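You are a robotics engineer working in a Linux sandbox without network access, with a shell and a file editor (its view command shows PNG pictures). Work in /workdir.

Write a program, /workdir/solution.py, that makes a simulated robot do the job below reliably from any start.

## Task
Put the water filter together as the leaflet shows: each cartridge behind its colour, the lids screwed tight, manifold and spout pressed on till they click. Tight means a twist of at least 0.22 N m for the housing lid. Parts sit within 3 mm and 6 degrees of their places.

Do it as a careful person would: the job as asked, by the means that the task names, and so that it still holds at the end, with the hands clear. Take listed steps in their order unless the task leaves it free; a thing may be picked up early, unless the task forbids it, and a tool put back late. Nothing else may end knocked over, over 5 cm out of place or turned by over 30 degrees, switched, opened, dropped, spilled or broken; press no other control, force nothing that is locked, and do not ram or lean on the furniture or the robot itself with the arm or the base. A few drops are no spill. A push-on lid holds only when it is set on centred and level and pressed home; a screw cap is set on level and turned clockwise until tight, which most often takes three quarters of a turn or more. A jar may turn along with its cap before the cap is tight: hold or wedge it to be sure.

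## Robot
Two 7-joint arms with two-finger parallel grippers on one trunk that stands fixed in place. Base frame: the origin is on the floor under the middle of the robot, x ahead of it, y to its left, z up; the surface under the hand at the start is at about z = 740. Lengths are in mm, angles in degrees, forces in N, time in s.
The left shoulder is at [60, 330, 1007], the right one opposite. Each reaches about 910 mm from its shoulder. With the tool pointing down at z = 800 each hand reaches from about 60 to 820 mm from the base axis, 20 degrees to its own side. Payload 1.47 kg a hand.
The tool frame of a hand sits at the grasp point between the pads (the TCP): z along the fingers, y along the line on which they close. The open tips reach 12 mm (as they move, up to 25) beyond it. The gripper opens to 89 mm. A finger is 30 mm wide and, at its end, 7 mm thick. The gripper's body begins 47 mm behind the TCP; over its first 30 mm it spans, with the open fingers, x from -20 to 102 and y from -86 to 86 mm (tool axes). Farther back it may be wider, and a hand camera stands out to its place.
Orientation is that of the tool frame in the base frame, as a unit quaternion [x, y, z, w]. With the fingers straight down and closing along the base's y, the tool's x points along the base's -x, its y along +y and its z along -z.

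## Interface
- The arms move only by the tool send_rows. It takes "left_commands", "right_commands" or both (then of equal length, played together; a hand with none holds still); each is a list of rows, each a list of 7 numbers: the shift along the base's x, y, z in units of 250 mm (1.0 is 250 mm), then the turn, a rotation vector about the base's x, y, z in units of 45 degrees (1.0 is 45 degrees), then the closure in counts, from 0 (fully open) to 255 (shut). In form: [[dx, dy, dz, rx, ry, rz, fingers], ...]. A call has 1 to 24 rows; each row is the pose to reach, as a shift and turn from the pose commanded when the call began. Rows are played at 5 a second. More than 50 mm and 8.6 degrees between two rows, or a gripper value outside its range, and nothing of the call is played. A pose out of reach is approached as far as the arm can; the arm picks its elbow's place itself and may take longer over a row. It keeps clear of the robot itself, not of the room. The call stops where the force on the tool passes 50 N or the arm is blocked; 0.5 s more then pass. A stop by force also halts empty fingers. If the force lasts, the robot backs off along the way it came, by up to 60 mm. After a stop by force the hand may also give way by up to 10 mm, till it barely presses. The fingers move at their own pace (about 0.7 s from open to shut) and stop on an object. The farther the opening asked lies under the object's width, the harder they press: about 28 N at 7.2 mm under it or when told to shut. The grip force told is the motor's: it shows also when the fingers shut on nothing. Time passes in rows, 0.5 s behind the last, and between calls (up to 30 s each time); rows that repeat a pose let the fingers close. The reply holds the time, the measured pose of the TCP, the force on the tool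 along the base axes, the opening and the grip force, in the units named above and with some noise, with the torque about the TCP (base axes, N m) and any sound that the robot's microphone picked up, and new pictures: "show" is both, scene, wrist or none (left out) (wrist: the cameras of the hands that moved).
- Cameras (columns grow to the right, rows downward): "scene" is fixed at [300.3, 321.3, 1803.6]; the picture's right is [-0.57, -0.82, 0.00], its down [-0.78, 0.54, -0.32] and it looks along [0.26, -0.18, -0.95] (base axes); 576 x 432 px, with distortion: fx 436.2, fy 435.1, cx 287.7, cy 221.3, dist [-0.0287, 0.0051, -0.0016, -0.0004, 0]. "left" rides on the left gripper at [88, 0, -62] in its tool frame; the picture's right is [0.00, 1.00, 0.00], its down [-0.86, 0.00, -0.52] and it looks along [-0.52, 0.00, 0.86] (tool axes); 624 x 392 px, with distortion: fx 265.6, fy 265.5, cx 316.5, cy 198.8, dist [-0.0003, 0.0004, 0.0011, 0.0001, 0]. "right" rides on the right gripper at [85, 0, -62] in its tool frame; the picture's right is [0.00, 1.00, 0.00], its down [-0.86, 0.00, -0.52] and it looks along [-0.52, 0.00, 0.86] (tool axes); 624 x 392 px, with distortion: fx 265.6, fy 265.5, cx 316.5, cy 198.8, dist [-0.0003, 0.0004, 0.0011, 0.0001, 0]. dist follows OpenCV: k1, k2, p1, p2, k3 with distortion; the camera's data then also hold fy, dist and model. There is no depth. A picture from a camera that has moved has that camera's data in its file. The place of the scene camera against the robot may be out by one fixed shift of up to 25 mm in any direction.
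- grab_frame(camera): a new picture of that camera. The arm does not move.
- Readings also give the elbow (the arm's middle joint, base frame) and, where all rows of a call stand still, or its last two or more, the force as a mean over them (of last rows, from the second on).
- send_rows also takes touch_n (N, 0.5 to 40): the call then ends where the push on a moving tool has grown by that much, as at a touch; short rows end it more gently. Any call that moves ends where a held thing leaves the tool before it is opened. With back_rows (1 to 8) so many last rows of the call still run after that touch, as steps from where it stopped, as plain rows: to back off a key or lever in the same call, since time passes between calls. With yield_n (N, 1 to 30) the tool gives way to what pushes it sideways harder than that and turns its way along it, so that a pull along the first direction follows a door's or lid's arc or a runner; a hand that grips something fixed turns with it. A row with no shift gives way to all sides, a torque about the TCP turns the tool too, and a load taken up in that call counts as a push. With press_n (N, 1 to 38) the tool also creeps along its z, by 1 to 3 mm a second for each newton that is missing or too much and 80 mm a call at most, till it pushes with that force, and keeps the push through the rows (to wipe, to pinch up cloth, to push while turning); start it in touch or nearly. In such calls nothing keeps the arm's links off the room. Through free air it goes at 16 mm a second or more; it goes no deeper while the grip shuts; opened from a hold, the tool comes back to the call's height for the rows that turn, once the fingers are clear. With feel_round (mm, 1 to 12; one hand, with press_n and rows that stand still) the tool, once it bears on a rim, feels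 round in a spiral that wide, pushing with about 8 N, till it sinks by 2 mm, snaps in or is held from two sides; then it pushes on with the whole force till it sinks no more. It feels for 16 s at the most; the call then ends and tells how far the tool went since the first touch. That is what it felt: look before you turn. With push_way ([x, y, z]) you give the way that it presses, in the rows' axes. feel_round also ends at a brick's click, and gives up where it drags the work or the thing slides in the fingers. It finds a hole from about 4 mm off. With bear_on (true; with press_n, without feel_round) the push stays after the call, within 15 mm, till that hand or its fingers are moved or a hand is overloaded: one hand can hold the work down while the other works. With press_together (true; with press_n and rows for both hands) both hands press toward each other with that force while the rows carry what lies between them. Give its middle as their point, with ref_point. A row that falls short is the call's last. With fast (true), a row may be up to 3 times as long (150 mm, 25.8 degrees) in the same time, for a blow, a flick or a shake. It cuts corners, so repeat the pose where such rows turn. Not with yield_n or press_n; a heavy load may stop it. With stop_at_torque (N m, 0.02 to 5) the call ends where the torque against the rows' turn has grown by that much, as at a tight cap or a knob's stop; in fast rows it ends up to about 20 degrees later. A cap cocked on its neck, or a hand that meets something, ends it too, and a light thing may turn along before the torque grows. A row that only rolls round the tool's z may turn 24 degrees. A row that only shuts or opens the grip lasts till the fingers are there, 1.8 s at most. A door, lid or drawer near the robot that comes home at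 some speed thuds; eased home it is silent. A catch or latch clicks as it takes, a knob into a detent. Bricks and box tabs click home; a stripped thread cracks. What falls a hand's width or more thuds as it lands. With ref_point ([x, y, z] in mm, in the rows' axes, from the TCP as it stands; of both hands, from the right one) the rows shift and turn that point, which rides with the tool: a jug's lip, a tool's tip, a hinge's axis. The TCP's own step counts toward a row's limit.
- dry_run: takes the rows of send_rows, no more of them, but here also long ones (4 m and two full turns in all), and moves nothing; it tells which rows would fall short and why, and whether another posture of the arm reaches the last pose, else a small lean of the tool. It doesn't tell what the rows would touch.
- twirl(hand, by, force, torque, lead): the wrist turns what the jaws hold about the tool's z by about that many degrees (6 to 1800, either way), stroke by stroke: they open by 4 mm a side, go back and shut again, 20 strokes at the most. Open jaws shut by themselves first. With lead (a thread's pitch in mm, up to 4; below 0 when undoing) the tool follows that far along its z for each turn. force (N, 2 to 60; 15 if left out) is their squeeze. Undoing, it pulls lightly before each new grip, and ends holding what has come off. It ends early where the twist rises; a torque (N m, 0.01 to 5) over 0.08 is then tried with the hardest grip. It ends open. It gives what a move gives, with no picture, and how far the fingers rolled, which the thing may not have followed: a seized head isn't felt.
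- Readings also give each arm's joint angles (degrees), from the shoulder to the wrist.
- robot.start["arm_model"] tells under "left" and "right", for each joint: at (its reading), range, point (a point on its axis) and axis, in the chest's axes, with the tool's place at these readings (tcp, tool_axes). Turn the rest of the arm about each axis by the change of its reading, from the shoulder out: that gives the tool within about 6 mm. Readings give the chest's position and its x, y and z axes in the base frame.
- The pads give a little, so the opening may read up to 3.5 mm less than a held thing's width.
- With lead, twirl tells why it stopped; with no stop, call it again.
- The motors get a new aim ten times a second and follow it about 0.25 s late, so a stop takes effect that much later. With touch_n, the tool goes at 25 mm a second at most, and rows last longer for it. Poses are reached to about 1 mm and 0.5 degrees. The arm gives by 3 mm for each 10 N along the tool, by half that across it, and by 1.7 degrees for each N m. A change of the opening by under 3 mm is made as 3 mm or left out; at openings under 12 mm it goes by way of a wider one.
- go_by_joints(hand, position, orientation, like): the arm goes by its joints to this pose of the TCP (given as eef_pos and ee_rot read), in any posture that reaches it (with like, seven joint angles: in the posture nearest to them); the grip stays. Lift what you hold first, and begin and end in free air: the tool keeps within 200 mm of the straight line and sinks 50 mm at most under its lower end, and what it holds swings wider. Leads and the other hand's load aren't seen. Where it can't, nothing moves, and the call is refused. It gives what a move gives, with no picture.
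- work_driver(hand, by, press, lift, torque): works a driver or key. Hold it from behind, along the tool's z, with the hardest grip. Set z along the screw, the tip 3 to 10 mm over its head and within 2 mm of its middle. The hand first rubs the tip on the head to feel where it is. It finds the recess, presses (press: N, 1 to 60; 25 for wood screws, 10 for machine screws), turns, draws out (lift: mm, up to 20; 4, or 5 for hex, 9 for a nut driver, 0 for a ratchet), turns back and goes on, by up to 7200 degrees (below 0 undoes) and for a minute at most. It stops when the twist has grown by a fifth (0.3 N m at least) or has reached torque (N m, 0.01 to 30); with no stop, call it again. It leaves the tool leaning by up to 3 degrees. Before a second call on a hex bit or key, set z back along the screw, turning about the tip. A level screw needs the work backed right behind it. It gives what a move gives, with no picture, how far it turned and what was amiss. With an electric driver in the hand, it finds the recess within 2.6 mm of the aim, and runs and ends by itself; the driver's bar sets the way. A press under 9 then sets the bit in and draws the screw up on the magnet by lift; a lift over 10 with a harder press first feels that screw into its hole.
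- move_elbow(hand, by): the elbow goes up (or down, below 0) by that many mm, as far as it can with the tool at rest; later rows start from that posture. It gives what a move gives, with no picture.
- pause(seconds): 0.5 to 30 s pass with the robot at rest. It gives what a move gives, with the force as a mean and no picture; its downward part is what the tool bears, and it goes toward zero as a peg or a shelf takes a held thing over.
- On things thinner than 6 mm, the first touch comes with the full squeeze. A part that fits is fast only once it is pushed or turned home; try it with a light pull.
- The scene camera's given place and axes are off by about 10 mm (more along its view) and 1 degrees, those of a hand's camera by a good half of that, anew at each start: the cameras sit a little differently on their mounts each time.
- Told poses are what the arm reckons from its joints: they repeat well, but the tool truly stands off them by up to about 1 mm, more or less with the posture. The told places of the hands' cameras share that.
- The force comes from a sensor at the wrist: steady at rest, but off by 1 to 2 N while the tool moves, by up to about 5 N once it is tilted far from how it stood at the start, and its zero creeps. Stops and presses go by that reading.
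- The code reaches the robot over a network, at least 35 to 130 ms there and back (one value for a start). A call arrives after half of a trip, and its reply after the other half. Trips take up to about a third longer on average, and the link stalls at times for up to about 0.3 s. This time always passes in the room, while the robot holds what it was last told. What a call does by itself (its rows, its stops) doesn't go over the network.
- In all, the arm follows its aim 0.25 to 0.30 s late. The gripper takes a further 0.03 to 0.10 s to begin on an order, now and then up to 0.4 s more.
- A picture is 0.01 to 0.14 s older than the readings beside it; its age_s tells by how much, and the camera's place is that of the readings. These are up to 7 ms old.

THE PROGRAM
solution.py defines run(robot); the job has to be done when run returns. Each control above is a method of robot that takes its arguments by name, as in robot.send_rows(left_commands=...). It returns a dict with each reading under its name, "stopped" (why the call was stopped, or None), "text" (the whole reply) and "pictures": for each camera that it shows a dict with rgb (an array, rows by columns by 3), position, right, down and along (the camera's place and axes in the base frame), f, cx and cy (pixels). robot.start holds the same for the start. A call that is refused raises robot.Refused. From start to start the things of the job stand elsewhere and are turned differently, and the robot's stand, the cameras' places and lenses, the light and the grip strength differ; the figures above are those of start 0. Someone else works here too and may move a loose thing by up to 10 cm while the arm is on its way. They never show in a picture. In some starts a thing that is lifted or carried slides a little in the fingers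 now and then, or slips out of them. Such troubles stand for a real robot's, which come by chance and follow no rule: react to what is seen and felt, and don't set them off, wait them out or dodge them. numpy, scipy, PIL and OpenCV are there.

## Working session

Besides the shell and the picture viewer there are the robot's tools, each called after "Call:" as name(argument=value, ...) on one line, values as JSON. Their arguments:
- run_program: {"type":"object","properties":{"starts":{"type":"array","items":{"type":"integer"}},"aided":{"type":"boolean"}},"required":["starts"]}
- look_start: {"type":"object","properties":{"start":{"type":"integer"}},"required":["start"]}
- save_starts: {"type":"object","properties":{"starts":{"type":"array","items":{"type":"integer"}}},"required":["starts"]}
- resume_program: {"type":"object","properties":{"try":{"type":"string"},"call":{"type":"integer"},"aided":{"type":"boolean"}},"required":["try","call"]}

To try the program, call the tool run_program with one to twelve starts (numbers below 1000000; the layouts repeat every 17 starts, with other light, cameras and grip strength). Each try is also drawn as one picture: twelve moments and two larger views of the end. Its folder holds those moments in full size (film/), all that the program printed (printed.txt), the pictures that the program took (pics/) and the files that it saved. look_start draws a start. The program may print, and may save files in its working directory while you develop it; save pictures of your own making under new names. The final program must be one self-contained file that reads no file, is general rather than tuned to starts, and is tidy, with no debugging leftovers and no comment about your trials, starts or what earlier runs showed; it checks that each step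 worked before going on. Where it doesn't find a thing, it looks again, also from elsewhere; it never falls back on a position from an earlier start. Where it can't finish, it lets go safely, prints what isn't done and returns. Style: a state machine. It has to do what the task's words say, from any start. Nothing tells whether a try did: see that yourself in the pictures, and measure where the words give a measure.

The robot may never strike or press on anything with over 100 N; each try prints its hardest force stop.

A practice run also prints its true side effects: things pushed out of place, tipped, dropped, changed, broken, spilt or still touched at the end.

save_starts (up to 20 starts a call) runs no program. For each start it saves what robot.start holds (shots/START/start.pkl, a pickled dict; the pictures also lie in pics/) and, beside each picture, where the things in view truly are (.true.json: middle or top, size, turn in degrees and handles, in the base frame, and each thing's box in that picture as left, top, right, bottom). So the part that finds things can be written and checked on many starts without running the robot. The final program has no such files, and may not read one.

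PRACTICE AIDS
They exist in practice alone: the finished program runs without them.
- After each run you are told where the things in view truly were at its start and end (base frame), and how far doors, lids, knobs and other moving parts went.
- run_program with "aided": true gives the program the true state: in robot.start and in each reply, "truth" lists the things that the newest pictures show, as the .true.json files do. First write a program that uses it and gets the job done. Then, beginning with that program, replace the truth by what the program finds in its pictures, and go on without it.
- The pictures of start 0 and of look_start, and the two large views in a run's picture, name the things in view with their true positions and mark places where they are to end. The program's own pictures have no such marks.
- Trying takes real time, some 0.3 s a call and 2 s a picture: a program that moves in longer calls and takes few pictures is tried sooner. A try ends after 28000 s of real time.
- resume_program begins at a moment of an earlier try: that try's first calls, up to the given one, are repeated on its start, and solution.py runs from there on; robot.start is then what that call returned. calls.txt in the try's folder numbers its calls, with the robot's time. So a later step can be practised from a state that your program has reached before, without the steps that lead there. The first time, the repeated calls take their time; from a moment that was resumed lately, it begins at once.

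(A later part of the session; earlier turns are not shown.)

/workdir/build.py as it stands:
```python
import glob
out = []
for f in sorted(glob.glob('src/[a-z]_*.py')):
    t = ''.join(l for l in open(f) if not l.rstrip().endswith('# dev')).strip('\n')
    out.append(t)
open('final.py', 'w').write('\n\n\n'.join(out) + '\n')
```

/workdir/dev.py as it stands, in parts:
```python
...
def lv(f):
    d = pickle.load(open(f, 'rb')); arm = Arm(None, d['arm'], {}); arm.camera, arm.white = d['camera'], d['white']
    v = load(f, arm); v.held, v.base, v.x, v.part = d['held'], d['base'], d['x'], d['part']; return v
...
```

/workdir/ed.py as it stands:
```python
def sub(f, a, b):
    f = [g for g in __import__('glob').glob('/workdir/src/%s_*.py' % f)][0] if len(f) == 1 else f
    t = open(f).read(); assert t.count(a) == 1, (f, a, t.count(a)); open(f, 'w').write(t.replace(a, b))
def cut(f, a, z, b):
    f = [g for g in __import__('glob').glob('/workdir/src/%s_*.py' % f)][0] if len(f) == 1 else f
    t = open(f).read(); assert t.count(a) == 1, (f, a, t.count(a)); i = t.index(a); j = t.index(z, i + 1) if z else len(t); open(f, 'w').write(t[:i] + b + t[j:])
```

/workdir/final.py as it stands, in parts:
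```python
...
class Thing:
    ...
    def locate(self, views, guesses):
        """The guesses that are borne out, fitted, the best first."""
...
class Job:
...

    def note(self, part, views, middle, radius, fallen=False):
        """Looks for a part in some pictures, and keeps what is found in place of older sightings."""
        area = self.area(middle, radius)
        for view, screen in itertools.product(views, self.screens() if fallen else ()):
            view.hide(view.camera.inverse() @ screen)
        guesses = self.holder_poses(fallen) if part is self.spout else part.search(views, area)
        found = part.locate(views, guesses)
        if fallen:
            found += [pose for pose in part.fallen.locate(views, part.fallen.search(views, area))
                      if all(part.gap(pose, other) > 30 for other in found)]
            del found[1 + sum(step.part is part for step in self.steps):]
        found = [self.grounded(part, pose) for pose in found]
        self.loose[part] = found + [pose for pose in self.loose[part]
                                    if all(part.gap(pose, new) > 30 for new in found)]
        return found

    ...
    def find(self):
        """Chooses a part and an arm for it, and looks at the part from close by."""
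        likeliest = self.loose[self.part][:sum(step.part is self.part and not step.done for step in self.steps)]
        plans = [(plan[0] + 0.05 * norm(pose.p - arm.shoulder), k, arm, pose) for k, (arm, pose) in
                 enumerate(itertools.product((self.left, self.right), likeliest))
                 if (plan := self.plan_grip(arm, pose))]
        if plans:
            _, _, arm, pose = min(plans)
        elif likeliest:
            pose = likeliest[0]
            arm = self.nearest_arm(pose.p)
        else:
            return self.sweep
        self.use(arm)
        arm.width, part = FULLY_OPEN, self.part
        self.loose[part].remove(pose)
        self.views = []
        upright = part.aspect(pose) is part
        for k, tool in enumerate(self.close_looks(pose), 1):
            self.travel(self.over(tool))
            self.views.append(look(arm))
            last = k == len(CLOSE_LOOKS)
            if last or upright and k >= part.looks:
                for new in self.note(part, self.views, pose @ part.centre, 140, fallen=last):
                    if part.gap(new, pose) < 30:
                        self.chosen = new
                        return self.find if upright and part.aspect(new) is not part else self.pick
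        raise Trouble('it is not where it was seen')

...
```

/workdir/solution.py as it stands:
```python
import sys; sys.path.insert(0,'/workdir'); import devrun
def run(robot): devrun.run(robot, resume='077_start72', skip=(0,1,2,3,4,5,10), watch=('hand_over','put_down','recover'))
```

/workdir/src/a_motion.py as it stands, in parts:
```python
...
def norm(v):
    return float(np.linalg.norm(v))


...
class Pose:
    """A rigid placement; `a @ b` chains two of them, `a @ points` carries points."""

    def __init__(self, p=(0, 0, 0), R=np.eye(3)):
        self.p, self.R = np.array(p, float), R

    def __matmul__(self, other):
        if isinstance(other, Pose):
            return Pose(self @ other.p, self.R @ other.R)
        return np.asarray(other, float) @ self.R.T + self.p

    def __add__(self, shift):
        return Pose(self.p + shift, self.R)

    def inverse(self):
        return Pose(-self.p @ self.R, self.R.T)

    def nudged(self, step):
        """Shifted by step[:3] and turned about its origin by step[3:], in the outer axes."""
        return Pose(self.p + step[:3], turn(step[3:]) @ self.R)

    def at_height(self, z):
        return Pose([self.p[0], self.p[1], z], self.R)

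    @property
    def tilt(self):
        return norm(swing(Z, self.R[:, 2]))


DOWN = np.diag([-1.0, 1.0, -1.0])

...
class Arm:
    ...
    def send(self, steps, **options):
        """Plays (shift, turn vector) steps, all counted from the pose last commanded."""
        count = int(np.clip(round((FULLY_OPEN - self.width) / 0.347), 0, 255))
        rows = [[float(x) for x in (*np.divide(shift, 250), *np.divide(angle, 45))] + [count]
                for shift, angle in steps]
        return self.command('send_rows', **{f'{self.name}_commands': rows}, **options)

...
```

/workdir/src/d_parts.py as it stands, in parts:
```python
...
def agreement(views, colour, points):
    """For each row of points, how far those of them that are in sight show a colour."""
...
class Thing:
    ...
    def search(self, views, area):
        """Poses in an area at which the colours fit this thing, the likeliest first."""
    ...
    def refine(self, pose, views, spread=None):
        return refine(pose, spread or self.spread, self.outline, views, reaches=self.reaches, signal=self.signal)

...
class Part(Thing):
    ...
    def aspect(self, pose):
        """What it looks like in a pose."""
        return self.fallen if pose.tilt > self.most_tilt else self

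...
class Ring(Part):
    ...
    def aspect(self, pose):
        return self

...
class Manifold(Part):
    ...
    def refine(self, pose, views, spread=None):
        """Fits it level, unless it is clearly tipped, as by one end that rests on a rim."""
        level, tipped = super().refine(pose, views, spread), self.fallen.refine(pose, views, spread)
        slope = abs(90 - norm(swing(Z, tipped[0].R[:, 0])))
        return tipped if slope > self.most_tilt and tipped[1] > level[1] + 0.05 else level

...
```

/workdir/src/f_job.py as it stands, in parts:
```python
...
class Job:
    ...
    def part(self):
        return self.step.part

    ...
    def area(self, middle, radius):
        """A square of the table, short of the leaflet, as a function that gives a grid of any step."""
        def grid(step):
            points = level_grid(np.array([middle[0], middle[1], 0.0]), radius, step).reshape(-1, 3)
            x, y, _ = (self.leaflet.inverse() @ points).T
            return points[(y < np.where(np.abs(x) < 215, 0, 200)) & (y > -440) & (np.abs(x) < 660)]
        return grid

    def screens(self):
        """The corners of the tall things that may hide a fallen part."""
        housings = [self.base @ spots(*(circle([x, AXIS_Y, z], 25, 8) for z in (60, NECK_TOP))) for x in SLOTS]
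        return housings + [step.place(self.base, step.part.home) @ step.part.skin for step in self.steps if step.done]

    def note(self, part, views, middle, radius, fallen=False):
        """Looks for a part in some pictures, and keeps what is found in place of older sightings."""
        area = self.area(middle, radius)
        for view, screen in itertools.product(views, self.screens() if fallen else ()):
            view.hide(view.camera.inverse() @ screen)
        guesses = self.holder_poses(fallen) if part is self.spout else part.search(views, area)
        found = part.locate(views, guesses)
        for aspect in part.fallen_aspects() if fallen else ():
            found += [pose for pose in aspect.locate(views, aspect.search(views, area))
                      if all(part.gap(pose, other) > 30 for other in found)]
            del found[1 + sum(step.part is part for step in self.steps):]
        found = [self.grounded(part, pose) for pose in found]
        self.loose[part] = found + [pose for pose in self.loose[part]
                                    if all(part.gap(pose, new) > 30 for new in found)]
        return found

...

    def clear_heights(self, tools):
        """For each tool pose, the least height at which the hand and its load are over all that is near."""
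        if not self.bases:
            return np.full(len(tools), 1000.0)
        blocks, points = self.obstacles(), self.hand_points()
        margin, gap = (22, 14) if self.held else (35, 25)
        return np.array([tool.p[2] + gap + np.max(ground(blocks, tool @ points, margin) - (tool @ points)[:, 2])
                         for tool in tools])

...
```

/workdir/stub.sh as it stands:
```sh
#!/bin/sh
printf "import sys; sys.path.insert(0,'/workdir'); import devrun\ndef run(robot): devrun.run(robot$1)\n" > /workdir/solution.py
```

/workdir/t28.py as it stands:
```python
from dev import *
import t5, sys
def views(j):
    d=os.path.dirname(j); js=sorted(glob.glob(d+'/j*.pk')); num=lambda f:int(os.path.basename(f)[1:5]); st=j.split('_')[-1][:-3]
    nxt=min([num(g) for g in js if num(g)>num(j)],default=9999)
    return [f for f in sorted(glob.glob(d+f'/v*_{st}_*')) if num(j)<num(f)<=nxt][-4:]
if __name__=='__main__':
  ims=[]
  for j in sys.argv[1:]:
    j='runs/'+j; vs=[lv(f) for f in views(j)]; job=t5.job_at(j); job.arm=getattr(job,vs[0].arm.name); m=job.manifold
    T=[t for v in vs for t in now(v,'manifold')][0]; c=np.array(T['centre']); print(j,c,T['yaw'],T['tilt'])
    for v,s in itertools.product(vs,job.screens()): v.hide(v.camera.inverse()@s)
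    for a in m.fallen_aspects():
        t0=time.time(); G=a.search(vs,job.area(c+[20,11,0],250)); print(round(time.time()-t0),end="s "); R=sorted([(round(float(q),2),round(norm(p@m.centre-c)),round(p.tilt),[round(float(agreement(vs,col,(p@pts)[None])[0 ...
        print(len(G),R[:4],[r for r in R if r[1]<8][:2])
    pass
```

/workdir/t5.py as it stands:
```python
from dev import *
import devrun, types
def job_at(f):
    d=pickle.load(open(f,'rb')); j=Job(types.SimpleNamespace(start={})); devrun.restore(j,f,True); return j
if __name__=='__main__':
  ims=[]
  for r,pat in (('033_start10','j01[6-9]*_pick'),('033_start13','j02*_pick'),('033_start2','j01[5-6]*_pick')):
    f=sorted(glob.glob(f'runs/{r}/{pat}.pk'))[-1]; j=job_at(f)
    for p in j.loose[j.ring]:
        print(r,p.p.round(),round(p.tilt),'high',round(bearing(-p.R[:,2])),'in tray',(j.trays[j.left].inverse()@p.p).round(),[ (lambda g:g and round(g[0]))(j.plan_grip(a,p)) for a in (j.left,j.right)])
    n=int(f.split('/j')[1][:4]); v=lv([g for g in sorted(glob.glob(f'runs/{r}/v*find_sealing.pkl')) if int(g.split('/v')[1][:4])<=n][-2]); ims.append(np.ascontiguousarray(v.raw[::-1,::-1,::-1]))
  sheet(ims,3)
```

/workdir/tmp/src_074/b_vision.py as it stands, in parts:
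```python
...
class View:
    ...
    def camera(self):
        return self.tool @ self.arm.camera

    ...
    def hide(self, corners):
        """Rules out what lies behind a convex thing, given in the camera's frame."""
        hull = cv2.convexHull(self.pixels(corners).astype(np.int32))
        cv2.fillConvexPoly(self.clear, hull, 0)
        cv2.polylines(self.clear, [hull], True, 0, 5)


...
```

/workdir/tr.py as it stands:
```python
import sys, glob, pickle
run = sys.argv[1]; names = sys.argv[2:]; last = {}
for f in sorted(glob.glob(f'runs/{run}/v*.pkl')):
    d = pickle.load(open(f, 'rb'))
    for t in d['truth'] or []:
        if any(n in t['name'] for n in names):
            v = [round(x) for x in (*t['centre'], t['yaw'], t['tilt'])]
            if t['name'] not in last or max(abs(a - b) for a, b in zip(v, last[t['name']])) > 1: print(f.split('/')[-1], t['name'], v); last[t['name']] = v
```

```bash
cd /workdir && grep -v "   >" runs/081_start72/log.txt | cut -c1-250 | sed 's/send_rows//; s/(.ter base., .571.0, 50.0, 817.0., -98.0), //' | sed -n 4,40p; python tr.py 081_start72 "lid tray" manifold | head
```

```text
      watch 1  [('manifold', [560.0, 1.0, 932.0], 180.0)] [329.5, 500.1, 1069.9] [32.7, -48.8, -41.6, 126.6, -30.0, 93.3, -87.2] [548.8, -11.3, 944.6] [28.9, 14.6, -8.6, 112.1, 59.5, 52.4, -16.9]
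      watch 2  [('manifold', [560.0, 2.0, 945.0], 180.0)] [329.4, 500.1, 1069.9] [32.7, -48.8, -41.6, 126.6, -30.0, 93.3, -87.3] [548.3, -11.0, 957.9] [28.9, 13.5, -8.7, 111.6, 58.2, 53.3, -15.2]
      watch 3 go_by_joints [('manifold', [560.0, 1.0, 945.0], 180.0)] [520.3, 328.9, 1069.8] [13.6, -3.9, -13.0, 104.2, -0.9, 79.5, -119.2] [548.4, -11.5, 957.7] [28.9, 13.5, -8.7, 111.6, 58.2, 53.3, -15.2]
      watch 4  [('manifold', [560.0, 1.0, 945.0], 180.0)] [631.7, 104.9, 1048.9] [14.5, 20.5, -10.0, 87.6, 51.1, 74.8, -10.2] [548.4, -11.4, 957.5] [28.9, 13.5, -8.7, 111.6, 58.2, 53.3, -15.3]
      watch 5  [('manifold', [560.0, 1.0, 945.0], 180.0)] [632.2, 43.0, 986.3] [18.9, 25.0, -6.6, 91.0, 53.9, 64.4, -11.9] [548.4, -11.5, 957.5] [28.9, 13.5, -8.7, 111.6, 58.2, 53.3, -15.3]
      watch 6  [('manifold', [560.0, 1.0, 945.0], 180.0)] [632.8, 12.0, 955.9] [20.8, 28.3, -4.9, 90.9, 55.5, 59.7, -12.6] [548.5, -11.5, 957.5] [28.9, 13.5, -8.7, 111.6, 58.2, 53.3, -15.3]
      watch 7  [('manifold', [560.0, 1.0, 945.0], -180.0)] [632.6, 12.0, 955.8] [20.9, 28.3, -4.9, 91.0, 55.5, 59.6, -12.5] [548.4, -11.5, 957.5] [28.9, 13.6, -8.7, 111.5, 58.2, 53.3, -15.2]
      watch 8  [('manifold', [560.0, 1.0, 944.0], -180.0)] [632.6, 12.0, 955.6] [20.9, 28.3, -4.9, 91.1, 55.5, 59.5, -12.7] [548.6, -11.5, 957.7] [28.9, 13.6, -8.7, 111.5, 58.2, 53.4, -15.2]
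      watch 9  [('manifold', [560.0, 1.0, 944.0], -180.0)] [632.6, 12.0, 955.6] [20.9, 28.3, -4.9, 91.1, 55.5, 59.5, -12.7] [547.8, -102.2, 1050.0] [22.3, 3.9, -13.9, 108.9, 49.3, 68.5, -10.9]
      watch 10  [('manifold', [560.0, 1.0, 944.0], 180.0)] [632.6, 11.8, 955.5] [20.9, 28.3, -4.8, 91.1, 55.5, 59.5, -12.7] [330.0, -500.9, 1070.0] [13.1, -38.8, -31.9, 127.8, -19.4, 86.6, -99.5]
#10 954s put_down [manifold]
      watch 11  [('manifold', [578.0, -90.0, 961.0], 64.0)] [547.1, -150.3, 992.1] [38.3, 36.9, 5.0, 64.4, 7.4, 69.6, -75.2] [330.3, -500.3, 1069.8] [13.1, -38.7, -31.8, 127.8, -19.3, 86.6, -99.3]
      watch 12  [('manifold', [580.0, -202.0, 778.0], 14.0)] [509.4, -220.8, 802.6] [47.3, 63.2, 7.9, 46.9, -7.5, 69.9, -112.0] [330.1, -500.5, 1069.8] [13.1, -38.8, -31.8, 127.8, -19.4, 86.6, -99.3
      watch 13  [('manifold', [581.0, -202.0, 775.0], 14.0)] [510.6, -221.2, 799.8] [47.5, 64.1, 7.8, 45.7, -7.7, 70.3, -112.1] [330.3, -500.5, 1069.8] [13.1, -38.7, -31.8, 127.8, -19.3, 86.6, -99.3
      watch 14  [('manifold', [581.0, -202.0, 775.0], 14.0)] [510.6, -221.2, 799.9] [47.5, 64.5, 7.9, 45.1, -7.7, 70.8, -112.1] [330.3, -500.4, 1069.8] [13.1, -38.7, -31.8, 127.8, -19.3, 86.6, -99.3
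      watch 15  [('manifold', [580.0, -205.0, 767.0], 16.0)] [509.8, -220.7, 799.8] [47.4, 64.0, 7.9, 45.9, -7.7, 70.4, -112.1] [330.3, -500.4, 1069.8] [13.1, -38.7, -31.8, 127.8, -19.3, 86.6, -99.3
      watch 16  [('manifold', [580.0, -205.0, 767.0], 16.0)] [509.5, -221.2, 830.2] [47.6, 62.7, 8.2, 43.2, -7.6, 74.3, -112.2] [330.3, -500.4, 1069.9] [13.1, -38.7, -31.8, 127.8, -19.3, 86.6, -99.3
#16 971s find [manifold]
   right [ 580.6 -204.1  746. ] err [0.6 0.9 0. ] tilt 0.0/0
#22 985s pick [manifold]
   tool [ 579.9 -204.3  775.3] lean [ 0. -0.  0.] twist 178 opening 24.0 held [-0.2 -0.  29. ]
#35 1008s align [manifold]
   hold [-0.2 -0.  29. ] d [0. 0. 0.] [0. 0. 0.] before err [-0.4  0.2 -0.1] tilt 0.2/0 after err [-0.4  0.2 -0.1] tilt 0.2/0 0.8
#43 1022s set_on [manifold]
   foot [-0.3 -0.9 -0.8]
#46 1026s press [manifold]
   #52 heard snap ([-0.1, -0.9, 0.0], [-5.2, -3.6, 18.5])
#55 1037s check [manifold]
   q 0.8 off [ 0.3 -0.6  1.1] err [-0.4  0.2  1.1] tilt 0.9/0 high 246
#60 1049s finish [manifold]
v0022_find_manifold.pkl pipe manifold [580, -205, 767, 16, 0]
v0022_find_manifold.pkl filter lid tray [563, -299, 758, -101, 0]
v0038_align_manifold.pkl pipe manifold [492, 98, 928, -98, 0]
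v0058_check_manifold.pkl pipe manifold [579, 39, 902, -98, 0]
```

```bash
cd /workdir && python - <<'E'
from ed import *
sub('f','''        margin, gap = (22, 14) if self.held else (35, 25)
''','''        margin, gap = (22, 14 + self.droop) if self.held else (35, 25)
''')
sub('f','''    def clear_heights(self, tools):''','''    @property
    def droop(self):
        """How far the free end of a load may sag when it is held well off its middle."""
        return max(0, abs((self.held @ self.part.centre)[0]) - 40)

    def clear_heights(self, tools):''')
E
./stub.sh ", resume='077_start72', skip=(0,1,2,3,4,5,10)"
python - <<'E'
from t28 import *
ims=[]
for j in ('runs/077_start72/j0008_find.pk','runs/077_start72/j0043_find.pk'):
    vs=[lv(f) for f in views(j)]; job=t5.job_at(j); job.arm=getattr(job,vs[0].arm.name); m=job.manifold; p=job.loose[m][0]
    for v,s in itertools.product(vs,job.screens()): v.hide(v.camera.inverse()@s)
    a=m.aspect(p); r,q=a.refine(p,vs); print(len(vs),p@m.centre,round(p.tilt),round(q,2),[round(float(agreement(vs,col,(r@pts)[None])[0]),2) for col,pts in a.probes])
    G=a.search(vs,job.area(p@m.centre,140)); print(sorted([(round(float(q),2),round(norm(g@m.centre-r@m.centre)),round(g.tilt)) for g,q in (a.refine(g,vs) for g in G)],reverse=True)[:5])
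E
```

```text
4 [438.7 -18.9 756.8] 109 0.8 [0.81, 0.83, 0.79, 0.82, 0.97, 1.0]
[(0.51, 183, 90), (0.48, 208, 111), (0.48, 198, 117), (0.46, 164, 86), (0.45, 170, 102)]
4 [438.1 -18.7 757.8] 112 0.79 [0.77, 0.81, 0.76, 0.82, 0.97, 1.0]
[(0.54, 166, 87), (0.51, 184, 90), (0.47, 166, 91), (0.45, 136, 94), (0.43, 146, 89)]
```

Call:
resume_program(try="077_start72", call=287, aided=true)

```text
start 72: the program ran to its end; ended at 1073 s after 73 calls; force stops 0; side effects: none; picture: runs/082_start72/film.png
truly, at the start (base frame, mm): water filter base middle [574.0, 50.0, 817.0], turned -97.0 degrees; sediment cartridge middle [629.0, 342.0, 796.0], turned -115.0 degrees; sealing ring middle [544.0, 525.0, 742.0], turned -15.0 degrees; carbon cartridge middle [642.0, 247.0, 796.0], turned 162.0 degrees; sealing ring middle [429.0, 348.0, 757.0], turned -29.0 degrees; mineral cartridge middle [630.0, 438.0, 796.0], turned -91.0 degrees; sealing ring middle [734.0, 340.0, 742.0], turned 173.0 degrees; housing lid middle [506.0, -179.0, 772.0], turned -91.0 degrees; housing lid middle [504.0, -262.0, 772.0], turned -91.0 degrees; housing lid middle [503.0, -345.0, 772.0], turned -91.0 degrees; pipe manifold middle [594.0, -264.0, 767.0], turned -91.0 degrees; swivel spout middle [669.0, -262.0, 795.0], turned 179.0 degrees; filter lid tray middle [579.0, -263.0, 758.0], turned -91.0 degrees; cartridge tray middle [568.0, 357.0, 748.0], turned -91.0 degrees
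truly, at the end (base frame, mm): water filter base middle [571.0, 50.0, 817.0], turned -98.0 degrees; sediment cartridge middle [629.0, 342.0, 796.0], turned -115.0 degrees; sealing ring middle [544.0, 525.0, 742.0], turned -15.0 degrees; carbon cartridge middle [642.0, 247.0, 796.0], turned 162.0 degrees; sealing ring middle [429.0, 348.0, 757.0], turned -29.0 degrees; mineral cartridge middle [630.0, 438.0, 796.0], turned -91.0 degrees; sealing ring middle [734.0, 340.0, 742.0], turned 173.0 degrees; housing lid middle [595.0, 153.0, 866.0], turned 61.0 degrees; housing lid middle [571.0, -15.0, 866.0], turned 71.0 degrees; housing lid middle [583.0, 69.0, 866.0], turned 130.0 degrees; pipe manifold middle [579.0, 39.0, 902.0], turned -98.0 degrees; swivel spout middle [669.0, -261.0, 795.0], turned 179.0 degrees; cartridge tray middle [568.0, 357.0, 748.0], turned -91.0 degrees
```

```bash
cd /workdir && python - <<'E'
from ed import *
sub('f',"    def note(self, part, views, middle, radius, fallen=False):","    def note(self, part, views, middle, radius, fallen=False, hints=()):")
sub('f',"aspect.locate(views, aspect.search(views, area))\n","aspect.locate(views, [*hints, *aspect.search(views, area)])\n")
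sub('f',"pose @ part.centre, 140, fallen=last):","pose @ part.centre, 140, fallen=last, hints=[pose]):")
E
python build.py && awk 'length>120' final.py; python -m pyflakes final.py 2>/dev/null; cp -r src tmp/src_083; ./stub.sh ", drop='mix', goon=True"
```

```text
(no output)
```

Call:
run_program(starts=[82,83,84,85,86,87,88,89,90,91,92,93], aided=true)

```text
start 82: the program ran to its end; ended at 1355 s after 457 calls; force stops 0; side effects: wf spout is still touched; picture: runs/083_start82/film.png
truly, at the start (base frame, mm): water filter base middle [526.0, 10.0, 817.0], turned -88.0 degrees; sediment cartridge middle [577.0, 308.0, 796.0], turned 31.0 degrees; sealing ring middle [390.0, 373.0, 754.0], turned 84.0 degrees; carbon cartridge middle [595.0, 227.0, 796.0], turned -90.0 degrees; sealing ring middle [469.0, 356.0, 755.0], turned -157.0 degrees; mineral cartridge middle [526.0, 527.0, 790.0], turned -96.0 degrees; sealing ring middle [390.0, 134.0, 742.0], turned 137.0 degrees; housing lid middle [450.0, -222.0, 772.0], turned -95.0 degrees; housing lid middle [443.0, -305.0, 772.0], turned -95.0 degrees; housing lid middle [450.0, -392.0, 772.0], turned 81.0 degrees; pipe manifold middle [533.0, -312.0, 767.0], turned -95.0 degrees; swivel spout middle [608.0, -314.0, 795.0], turned 176.0 degrees; filter lid tray middle [518.0, -311.0, 758.0], turned -95.0 degrees; cartridge tray middle [535.0, 310.0, 748.0], turned -90.0 degrees; water filter leaflet middle [811.0, -20.0, 873.0], turned -95.0 degrees
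truly, at the end (base frame, mm): water filter base middle [525.0, 9.0, 817.0], turned -90.0 degrees; sediment cartridge middle [577.0, 308.0, 796.0], turned 31.0 degrees; sealing ring middle [390.0, 373.0, 754.0], turned 84.0 degrees; carbon cartridge middle [595.0, 227.0, 796.0], turned -90.0 degrees; sealing ring middle [469.0, 356.0, 755.0], turned -157.0 degrees; mineral cartridge middle [526.0, 527.0, 790.0], turned -96.0 degrees; sealing ring middle [390.0, 134.0, 742.0], turned 137.0 degrees; housing lid middle [534.0, -55.0, 866.0], turned 98.0 degrees; housing lid middle [533.0, 115.0, 866.0], turned 123.0 degrees; housing lid middle [533.0, 30.0, 866.0], turned -48.0 degrees; pipe manifold middle [534.0, 0.0, 902.0], turned -90.0 degrees; swivel spout middle [171.0, -61.0, 93.0], turned 19.0 degrees; filter lid tray middle [518.0, -311.0, 758.0], turned -95.0 degrees; cartridge tray middle [535.0, 310.0, 748.0], turned -90.0 degrees

start 83: the program ran to its end; ended at 1587 s after 700 calls; force stops 0; side effects: none; picture: runs/083_start83/film.png
truly, at the start (base frame, mm): water filter base middle [561.0, 197.0, 817.0], turned -93.0 degrees; sediment cartridge middle [627.0, 541.0, 796.0], turned -81.0 degrees; sealing ring middle [513.0, 658.0, 753.0], turned 134.0 degrees; carbon cartridge middle [629.0, 443.0, 796.0], turned 92.0 degrees; sealing ring middle [499.0, 500.0, 755.0], turned 13.0 degrees; mineral cartridge middle [645.0, 593.0, 796.0], turned -90.0 degrees; sealing ring middle [432.0, 353.0, 742.0], turned 158.0 degrees; housing lid middle [536.0, -13.0, 772.0], turned 121.0 degrees; housing lid middle [510.0, -110.0, 772.0], turned -90.0 degrees; housing lid middle [534.0, -198.0, 772.0], turned 127.0 degrees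; pipe manifold middle [600.0, -110.0, 767.0], turned -90.0 degrees; swivel spout middle [675.0, -106.0, 795.0], turned -180.0 degrees; filter lid tray middle [585.0, -110.0, 758.0], turned -90.0 degrees; cartridge tray middle [585.0, 510.0, 748.0], turned -90.0 degrees
truly, at the end (base frame, mm): water filter base middle [561.0, 197.0, 817.0], turned -93.0 degrees; sediment cartridge middle [687.0, 345.0, 758.0], turned 88.0 degrees; sealing ring middle [513.0, 658.0, 753.0], turned 134.0 degrees; carbon cartridge middle [571.0, 216.0, 820.0], turned -82.0 degrees; sealing ring middle [499.0, 500.0, 755.0], turned 13.0 degrees; mineral cartridge middle [567.0, 131.0, 820.0], turned -141.0 degrees; sealing ring middle [432.0, 353.0, 742.0], turned 158.0 degrees; housing lid middle [536.0, -13.0, 772.0], turned 121.0 degrees; housing lid middle [510.0, -110.0, 772.0], turned -90.0 degrees; housing lid middle [534.0, -198.0, 772.0], turned 127.0 degrees; pipe manifold middle [600.0, -110.0, 767.0], turned -90.0 degrees; swivel spout middle [675.0, -106.0, 795.0], turned -180.0 degrees; cartridge tray middle [585.0, 510.0, 748.0], turned -90.0 degrees

start 84: the program ran to its end; ended at 805 s after 397 calls; force stops 0; side effects: none; picture: runs/083_start84/film.png
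truly, at the start (base frame, mm): water filter base middle [497.0, 112.0, 817.0], turned -90.0 degrees; sediment cartridge middle [595.0, 410.0, 796.0], turned -90.0 degrees; sealing ring middle [490.0, 570.0, 751.0], turned -61.0 degrees; carbon cartridge middle [614.0, 305.0, 796.0], turned 123.0 degrees; sealing ring middle [444.0, 413.0, 754.0], turned -129.0 degrees; mineral cartridge middle [614.0, 461.0, 796.0], turned -96.0 degrees; sealing ring middle [623.0, 180.0, 742.0], turned 117.0 degrees; housing lid middle [455.0, -105.0, 772.0], turned -92.0 degrees; housing lid middle [453.0, -188.0, 772.0], turned -92.0 degrees; housing lid middle [451.0, -271.0, 772.0], turned -92.0 degrees; pipe manifold middle [543.0, -191.0, 767.0], turned -92.0 degrees; swivel spout middle [618.0, -189.0, 795.0], turned 179.0 degrees; filter lid tray middle [528.0, -190.0, 758.0], turned -92.0 degrees; cartridge tray middle [535.0, 410.0, 748.0], turned -90.0 degrees
truly, at the end (base frame, mm): water filter base middle [497.0, 112.0, 817.0], turned -90.0 degrees; sediment cartridge middle [506.0, 216.0, 820.0], turned 26.0 degrees; sealing ring middle [490.0, 570.0, 751.0], turned -61.0 degrees; carbon cartridge middle [506.0, 133.0, 820.0], turned 163.0 degrees; sealing ring middle [444.0, 413.0, 754.0], turned -129.0 degrees; mineral cartridge middle [505.0, 47.0, 820.0], turned -141.0 degrees; sealing ring middle [608.0, 185.0, 742.0], turned 114.0 degrees; housing lid middle [455.0, -105.0, 772.0], turned -92.0 degrees; housing lid middle [453.0, -188.0, 772.0], turned -92.0 degrees; housing lid middle [451.0, -271.0, 772.0], turned -92.0 degrees; pipe manifold middle [543.0, -191.0, 767.0], turned -92.0 degrees; swivel spout middle [618.0, -189.0, 795.0], turned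 179.0 degrees; cartridge tray middle [535.0, 410.0, 748.0], turned -90.0 degrees

start 85: the program ran to its end; ended at 825 s after 299 calls; force stops 0; side effects: none; picture: runs/083_start85/film.png
truly, at the start (base frame, mm): water filter base middle [575.0, 155.0, 817.0], turned -92.0 degrees; sediment cartridge middle [714.0, 459.0, 796.0], turned 179.0 degrees; sealing ring middle [535.0, 516.0, 753.0], turned -47.0 degrees; carbon cartridge middle [695.0, 377.0, 796.0], turned -90.0 degrees; sealing ring middle [491.0, 352.0, 754.0], turned 102.0 degrees; mineral cartridge middle [698.0, 625.0, 790.0], turned -11.0 degrees; sealing ring middle [600.0, 359.0, 753.0], turned -48.0 degrees; housing lid middle [560.0, -77.0, 772.0], turned -90.0 degrees; housing lid middle [560.0, -160.0, 772.0], turned -90.0 degrees; housing lid middle [560.0, -243.0, 772.0], turned -90.0 degrees; pipe manifold middle [650.0, -160.0, 767.0], turned -90.0 degrees; swivel spout middle [725.0, -156.0, 795.0], turned -180.0 degrees; cartridge tray middle [635.0, 460.0, 748.0], turned -90.0 degrees; filter lid tray middle [635.0, -160.0, 758.0], turned -90.0 degrees
truly, at the end (base frame, mm): water filter base middle [574.0, 155.0, 817.0], turned -93.0 degrees; sediment cartridge middle [714.0, 459.0, 796.0], turned 179.0 degrees; sealing ring middle [535.0, 516.0, 753.0], turned -47.0 degrees; carbon cartridge middle [695.0, 377.0, 796.0], turned -90.0 degrees; sealing ring middle [491.0, 352.0, 754.0], turned 102.0 degrees; mineral cartridge middle [698.0, 625.0, 790.0], turned -11.0 degrees; sealing ring middle [600.0, 359.0, 753.0], turned -48.0 degrees; housing lid middle [588.0, 259.0, 866.0], turned 67.0 degrees; housing lid middle [584.0, 174.0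, 866.0], turned 110.0 degrees; housing lid middle [580.0, 89.0, 866.0], turned 118.0 degrees; pipe manifold middle [583.0, 144.0, 902.0], turned -93.0 degrees; swivel spout middle [544.0, 32.0, 959.0], turned -94.0 degrees; cartridge tray middle [635.0, 460.0, 748.0], turned -90.0 degrees

start 86: the program ran to its end; ended at 1471 s after 475 calls; force stops 0; side effects: none; picture: runs/083_start86/film.png
truly, at the start (base frame, mm): water filter base middle [570.0, -1.0, 817.0], turned -82.0 degrees; sediment cartridge middle [645.0, 310.0, 796.0], turned -90.0 degrees; sealing ring middle [442.0, 142.0, 742.0], turned 10.0 degrees; carbon cartridge middle [645.0, 227.0, 796.0], turned -90.0 degrees; sealing ring middle [714.0, 402.0, 758.0], turned -147.0 degrees; mineral cartridge middle [645.0, 393.0, 796.0], turned -90.0 degrees; sealing ring middle [617.0, 479.0, 742.0], turned 16.0 degrees; housing lid middle [483.0, -229.0, 772.0], turned -88.0 degrees; housing lid middle [486.0, -312.0, 772.0], turned -88.0 degrees; housing lid middle [489.0, -395.0, 772.0], turned -88.0 degrees; pipe manifold middle [576.0, -308.0, 767.0], turned -88.0 degrees; swivel spout middle [651.0, -301.0, 795.0], turned -178.0 degrees
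truly, at the end (base frame, mm): water filter base middle [568.0, -1.0, 817.0], turned -85.0 degrees; sediment cartridge middle [645.0, 310.0, 796.0], turned -90.0 degrees; sealing ring middle [442.0, 142.0, 742.0], turned 10.0 degrees; carbon cartridge middle [645.0, 227.0, 796.0], turned -90.0 degrees; sealing ring middle [714.0, 402.0, 758.0], turned -147.0 degrees; mineral cartridge middle [645.0, 393.0, 796.0], turned -90.0 degrees; sealing ring middle [617.0, 479.0, 742.0], turned 16.0 degrees; housing lid middle [575.0, 19.0, 866.0], turned 106.0 degrees; housing lid middle [568.0, 104.0, 866.0], turned 146.0 degrees; housing lid middle [582.0, -65.0, 866.0], turned 4.0 degrees; pipe manifold middle [577.0, -11.0, 902.0], turned -86.0 degrees; swivel spout middle [570.0, -184.0, 759.0], turned -121.0 degrees; filter lid tray middle [560.0, -309.0, 758.0], turned -88.0 degrees

start 87: the program ran to its end; ended at 1924 s after 840 calls; force stops 0; side effects: none; picture: runs/083_start87/film.png
truly, at the start (base frame, mm): water filter base middle [499.0, 55.0, 817.0], turned -91.0 degrees; sediment cartridge middle [595.0, 360.0, 796.0], turned -90.0 degrees; sealing ring middle [660.0, 496.0, 753.0], turned -169.0 degrees; carbon cartridge middle [605.0, 295.0, 796.0], turned 25.0 degrees; sealing ring middle [393.0, 414.0, 755.0], turned -104.0 degrees; mineral cartridge middle [595.0, 443.0, 796.0], turned -90.0 degrees; sealing ring middle [630.0, 213.0, 753.0], turned 170.0 degrees; housing lid middle [460.0, -177.0, 772.0], turned -90.0 degrees; housing lid middle [460.0, -260.0, 772.0], turned -90.0 degrees; housing lid middle [474.0, -354.0, 772.0], turned 149.0 degrees; pipe manifold middle [550.0, -260.0, 767.0], turned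 -90.0 degrees; swivel spout middle [625.0, -256.0, 795.0], turned -180.0 degrees; cartridge tray middle [535.0, 360.0, 748.0], turned -90.0 degrees; filter lid tray middle [535.0, -260.0, 758.0], turned -90.0 degrees; water filter leaflet middle [798.0, 73.0, 873.0], turned -87.0 degrees
truly, at the end (base frame, mm): water filter base middle [499.0, 55.0, 817.0], turned -91.0 degrees; sediment cartridge middle [511.0, 158.0, 820.0], turned 179.0 degrees; sealing ring middle [660.0, 496.0, 753.0], turned -169.0 degrees; carbon cartridge middle [510.0, 75.0, 820.0], turned -66.0 degrees; sealing ring middle [393.0, 414.0, 755.0], turned -104.0 degrees; mineral cartridge middle [593.0, 324.0, 796.0], turned -27.0 degrees; sealing ring middle [515.0, 305.0, 754.0], turned -4.0 degrees; housing lid middle [460.0, -177.0, 772.0], turned -90.0 degrees; housing lid middle [460.0, -260.0, 772.0], turned -90.0 degrees; housing lid middle [474.0, -354.0, 772.0], turned 149.0 degrees; pipe manifold middle [550.0, -260.0, 767.0], turned -90.0 degrees; swivel spout middle [625.0, -256.0, 795.0], turned -180.0 degrees; cartridge tray middle [535.0, 360.0, 748.0], turned -90.0 degrees

start 88: the program ran to its end; ended at 858 s after 323 calls; force stops 0; side effects: none; picture: runs/083_start88/film.png
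truly, at the start (base frame, mm): water filter base middle [572.0, 159.0, 817.0], turned -94.0 degrees; sediment cartridge middle [632.0, 481.0, 796.0], turned -70.0 degrees; sealing ring middle [636.0, 635.0, 742.0], turned 162.0 degrees; carbon cartridge middle [628.0, 365.0, 796.0], turned 31.0 degrees; sealing ring middle [763.0, 517.0, 742.0], turned -46.0 degrees; mineral cartridge middle [645.0, 543.0, 796.0], turned -90.0 degrees; sealing ring middle [501.0, 584.0, 758.0], turned -178.0 degrees; housing lid middle [489.0, -89.0, 772.0], turned 84.0 degrees; housing lid middle [507.0, -166.0, 772.0], turned -89.0 degrees; housing lid middle [508.0, -249.0, 772.0], turned -89.0 degrees; pipe manifold middle [597.0, -164.0, 767.0], turned -89.0 degrees; swivel spout middle [672.0, -159.0, 795.0], turned -179.0 degrees; filter lid tray middle [582.0, -165.0, 758.0], turned -89.0 degrees
truly, at the end (base frame, mm): water filter base middle [571.0, 160.0, 817.0], turned -96.0 degrees; sediment cartridge middle [632.0, 481.0, 796.0], turned -70.0 degrees; sealing ring middle [636.0, 635.0, 742.0], turned 162.0 degrees; carbon cartridge middle [628.0, 365.0, 796.0], turned 31.0 degrees; sealing ring middle [763.0, 517.0, 742.0], turned -46.0 degrees; mineral cartridge middle [645.0, 543.0, 796.0], turned -90.0 degrees; sealing ring middle [501.0, 584.0, 758.0], turned -178.0 degrees; housing lid middle [590.0, 263.0, 866.0], turned -131.0 degrees; housing lid middle [582.0, 179.0, 866.0], turned 65.0 degrees; housing lid middle [573.0, 94.0, 866.0], turned 116.0 degrees; pipe manifold middle [579.0, 149.0, 902.0], turned -96.0 degrees; swivel spout middle [534.0, 38.0, 959.0], turned -96.0 degrees; cartridge tray middle [585.0, 460.0, 748.0], turned -90.0 degrees

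start 89: the program ran to its end; ended at 610 s after 338 calls; force stops 0; side effects: none; picture: runs/083_start89/film.png
truly, at the start (base frame, mm): water filter base middle [574.0, 50.0, 817.0], turned -97.0 degrees; sediment cartridge middle [629.0, 342.0, 796.0], turned -115.0 degrees; sealing ring middle [544.0, 525.0, 742.0], turned -15.0 degrees; carbon cartridge middle [642.0, 247.0, 796.0], turned 162.0 degrees; sealing ring middle [429.0, 348.0, 757.0], turned -29.0 degrees; mineral cartridge middle [630.0, 438.0, 796.0], turned -91.0 degrees; sealing ring middle [734.0, 340.0, 742.0], turned 173.0 degrees; housing lid middle [506.0, -179.0, 772.0], turned -91.0 degrees; housing lid middle [504.0, -262.0, 772.0], turned -91.0 degrees; housing lid middle [503.0, -345.0, 772.0], turned -91.0 degrees; pipe manifold middle [594.0, -264.0, 767.0], turned -91.0 degrees; swivel spout middle [669.0, -262.0, 795.0], turned 179.0 degrees; cartridge tray middle [568.0, 357.0, 748.0], turned -91.0 degrees; filter lid tray middle [579.0, -263.0, 758.0], turned -91.0 degrees
truly, at the end (base frame, mm): water filter base middle [574.0, 50.0, 817.0], turned -97.0 degrees; sediment cartridge middle [596.0, 153.0, 820.0], turned 70.0 degrees; sealing ring middle [544.0, 525.0, 742.0], turned -15.0 degrees; carbon cartridge middle [585.0, 69.0, 820.0], turned 100.0 degrees; sealing ring middle [429.0, 348.0, 757.0], turned -29.0 degrees; mineral cartridge middle [575.0, -15.0, 820.0], turned -133.0 degrees; sealing ring middle [734.0, 340.0, 742.0], turned 173.0 degrees; housing lid middle [506.0, -179.0, 772.0], turned -91.0 degrees; housing lid middle [504.0, -262.0, 772.0], turned -91.0 degrees; housing lid middle [503.0, -345.0, 772.0], turned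 -91.0 degrees; pipe manifold middle [594.0, -264.0, 767.0], turned -91.0 degrees; swivel spout middle [669.0, -262.0, 795.0], turned 179.0 degrees; cartridge tray middle [568.0, 357.0, 748.0], turned -91.0 degrees

start 90: the program ran to its end; ended at 1045 s after 383 calls; force stops 0; side effects: none; picture: runs/083_start90/film.png
truly, at the start (base frame, mm): water filter base middle [557.0, 190.0, 817.0], turned -88.0 degrees; sediment cartridge middle [649.0, 499.0, 796.0], turned -135.0 degrees; sealing ring middle [574.0, 603.0, 753.0], turned 101.0 degrees; carbon cartridge middle [645.0, 427.0, 796.0], turned -90.0 degrees; sealing ring middle [433.0, 354.0, 751.0], turned 50.0 degrees; mineral cartridge middle [645.0, 593.0, 796.0], turned -90.0 degrees; sealing ring middle [519.0, 692.0, 742.0], turned -172.0 degrees; housing lid middle [511.0, -8.0, 772.0], turned -20.0 degrees; housing lid middle [510.0, -110.0, 772.0], turned -90.0 degrees; housing lid middle [495.0, -212.0, 772.0], turned 2.0 degrees; pipe manifold middle [600.0, -110.0, 767.0], turned -90.0 degrees; swivel spout middle [675.0, -106.0, 795.0], turned -180.0 degrees; cartridge tray middle [585.0, 510.0, 748.0], turned -90.0 degrees; filter lid tray middle [585.0, -110.0, 758.0], turned -90.0 degrees
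truly, at the end (base frame, mm): water filter base middle [556.0, 190.0, 817.0], turned -89.0 degrees; sediment cartridge middle [649.0, 499.0, 796.0], turned -135.0 degrees; sealing ring middle [574.0, 603.0, 753.0], turned 101.0 degrees; carbon cartridge middle [645.0, 427.0, 796.0], turned -90.0 degrees; sealing ring middle [432.0, 356.0, 751.0], turned 50.0 degrees; mineral cartridge middle [645.0, 593.0, 796.0], turned -90.0 degrees; sealing ring middle [519.0, 692.0, 742.0], turned -172.0 degrees; housing lid middle [565.0, 211.0, 866.0], turned -149.0 degrees; housing lid middle [564.0, 296.0, 866.0], turned 131.0 degrees; housing lid middle [566.0, 126.0, 866.0], turned -54.0 degrees; pipe manifold middle [600.0, -111.0, 767.0], turned -90.0 degrees; swivel spout middle [675.0, -106.0, 795.0], turned -180.0 degrees; cartridge tray middle [585.0, 510.0, 748.0], turned -90.0 degrees

start 91: the program ran to its end; ended at 628 s after 313 calls; force stops 0; side effects: none; picture: runs/083_start91/film.png
truly, at the start (base frame, mm): water filter base middle [452.0, 198.0, 817.0], turned -91.0 degrees; sediment cartridge middle [545.0, 510.0, 796.0], turned -90.0 degrees; sealing ring middle [472.0, 658.0, 753.0], turned 77.0 degrees; carbon cartridge middle [563.0, 410.0, 796.0], turned 134.0 degrees; sealing ring middle [340.0, 274.0, 742.0], turned 12.0 degrees; mineral cartridge middle [545.0, 593.0, 796.0], turned -90.0 degrees; sealing ring middle [487.0, 420.0, 748.0], turned 75.0 degrees; housing lid middle [437.0, -30.0, 772.0], turned -115.0 degrees; housing lid middle [410.0, -110.0, 772.0], turned -90.0 degrees; housing lid middle [410.0, -193.0, 772.0], turned -90.0 degrees; pipe manifold middle [500.0, -110.0, 767.0], turned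 -90.0 degrees; swivel spout middle [575.0, -106.0, 795.0], turned -180.0 degrees; cartridge tray middle [485.0, 510.0, 748.0], turned -90.0 degrees; filter lid tray middle [485.0, -110.0, 758.0], turned -90.0 degrees
truly, at the end (base frame, mm): water filter base middle [452.0, 198.0, 817.0], turned -91.0 degrees; sediment cartridge middle [462.0, 303.0, 820.0], turned 20.0 degrees; carbon cartridge middle [461.0, 218.0, 820.0], turned 145.0 degrees; sealing ring middle [340.0, 274.0, 742.0], turned 12.0 degrees; mineral cartridge middle [460.0, 132.0, 820.0], turned 158.0 degrees; sealing ring middle [487.0, 420.0, 748.0], turned 75.0 degrees; housing lid middle [437.0, -30.0, 772.0], turned -115.0 degrees; housing lid middle [410.0, -110.0, 772.0], turned -90.0 degrees; housing lid middle [410.0, -193.0, 772.0], turned -90.0 degrees; pipe manifold middle [500.0, -110.0, 767.0], turned -90.0 degrees; swivel spout middle [575.0, -106.0, 795.0], turned -180.0 degrees; cartridge tray middle [485.0, 510.0, 748.0], turned -90.0 degrees

start 92: the program ran to its end; ended at 1059 s after 440 calls; force stops 0; side effects: none; picture: runs/083_start92/film.png
truly, at the start (base frame, mm): water filter base middle [576.0, 38.0, 817.0], turned -91.0 degrees; sediment cartridge middle [645.0, 360.0, 796.0], turned -90.0 degrees; sealing ring middle [434.0, 292.0, 752.0], turned 74.0 degrees; carbon cartridge middle [662.0, 253.0, 796.0], turned 45.0 degrees; sealing ring middle [477.0, 441.0, 754.0], turned 48.0 degrees; mineral cartridge middle [646.0, 413.0, 796.0], turned 18.0 degrees; sealing ring middle [724.0, 355.0, 757.0], turned -155.0 degrees; housing lid middle [513.0, -163.0, 772.0], turned -63.0 degrees; housing lid middle [510.0, -260.0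, 772.0], turned -90.0 degrees; housing lid middle [510.0, -343.0, 772.0], turned -90.0 degrees; pipe manifold middle [600.0, -260.0, 767.0], turned -90.0 degrees; swivel spout middle [675.0, -256.0, 795.0], turned -180.0 degrees; filter lid tray middle [585.0, -260.0, 758.0], turned -90.0 degrees; cartridge tray middle [585.0, 360.0, 748.0], turned -90.0 degrees; water filter leaflet middle [846.0, 22.0, 873.0], turned -87.0 degrees
truly, at the end (base frame, mm): water filter base middle [575.0, 38.0, 817.0], turned -92.0 degrees; sediment cartridge middle [645.0, 360.0, 796.0], turned -90.0 degrees; sealing ring middle [434.0, 292.0, 752.0], turned 74.0 degrees; carbon cartridge middle [662.0, 253.0, 796.0], turned 45.0 degrees; sealing ring middle [477.0, 441.0, 754.0], turned 48.0 degrees; mineral cartridge middle [646.0, 413.0, 796.0], turned 18.0 degrees; sealing ring middle [724.0, 355.0, 757.0], turned -155.0 degrees; housing lid middle [582.0, -27.0, 866.0], turned 18.0 degrees; housing lid middle [588.0, 143.0, 866.0], turned 118.0 degrees; housing lid middle [473.0, -167.0, 773.0], turned -114.0 degrees; pipe manifold middle [600.0, -260.0, 767.0], turned -90.0 degrees; swivel spout middle [675.0, -256.0, 795.0], turned -180.0 degrees; cartridge tray middle [585.0, 360.0, 748.0], turned -90.0 degrees

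start 93: the program ran to its end; ended at 1918 s after 563 calls; force stops 0; side effects: none; picture: runs/083_start93/film.png
truly, at the start (base frame, mm): water filter base middle [631.0, 99.0, 817.0], turned -94.0 degrees; sediment cartridge middle [730.0, 445.0, 796.0], turned 35.0 degrees; sealing ring middle [845.0, 398.0, 751.0], turned 77.0 degrees; carbon cartridge middle [745.0, 327.0, 796.0], turned -90.0 degrees; sealing ring middle [829.0, 500.0, 754.0], turned -73.0 degrees; mineral cartridge middle [700.0, 640.0, 790.0], turned -36.0 degrees; sealing ring middle [717.0, 516.0, 754.0], turned 79.0 degrees; housing lid middle [588.0, -132.0, 772.0], turned -86.0 degrees; housing lid middle [594.0, -215.0, 772.0], turned -86.0 degrees; housing lid middle [599.0, -297.0, 772.0], turned -86.0 degrees; pipe manifold middle [683.0, -209.0, 767.0], turned -86.0 degrees; swivel spout middle [758.0, -200.0, 795.0], turned -176.0 degrees; filter lid tray middle [668.0, -210.0, 758.0], turned -86.0 degrees; cartridge tray middle [685.0, 410.0, 748.0], turned -90.0 degrees
truly, at the end (base frame, mm): water filter base middle [628.0, 99.0, 817.0], turned -97.0 degrees; sediment cartridge middle [730.0, 445.0, 796.0], turned 35.0 degrees; sealing ring middle [845.0, 398.0, 751.0], turned 77.0 degrees; carbon cartridge middle [745.0, 327.0, 796.0], turned -90.0 degrees; sealing ring middle [829.0, 500.0, 754.0], turned -73.0 degrees; mineral cartridge middle [700.0, 640.0, 790.0], turned -36.0 degrees; sealing ring middle [717.0, 516.0, 754.0], turned 79.0 degrees; housing lid middle [649.0, 202.0, 866.0], turned 68.0 degrees; housing lid middle [640.0, 118.0, 866.0], turned -12.0 degrees; housing lid middle [630.0, 33.0, 866.0], turned 117.0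 degrees; pipe manifold middle [636.0, 88.0, 902.0], turned -97.0 degrees; swivel spout middle [526.0, -57.0, 716.0], turned -104.0 degrees
```

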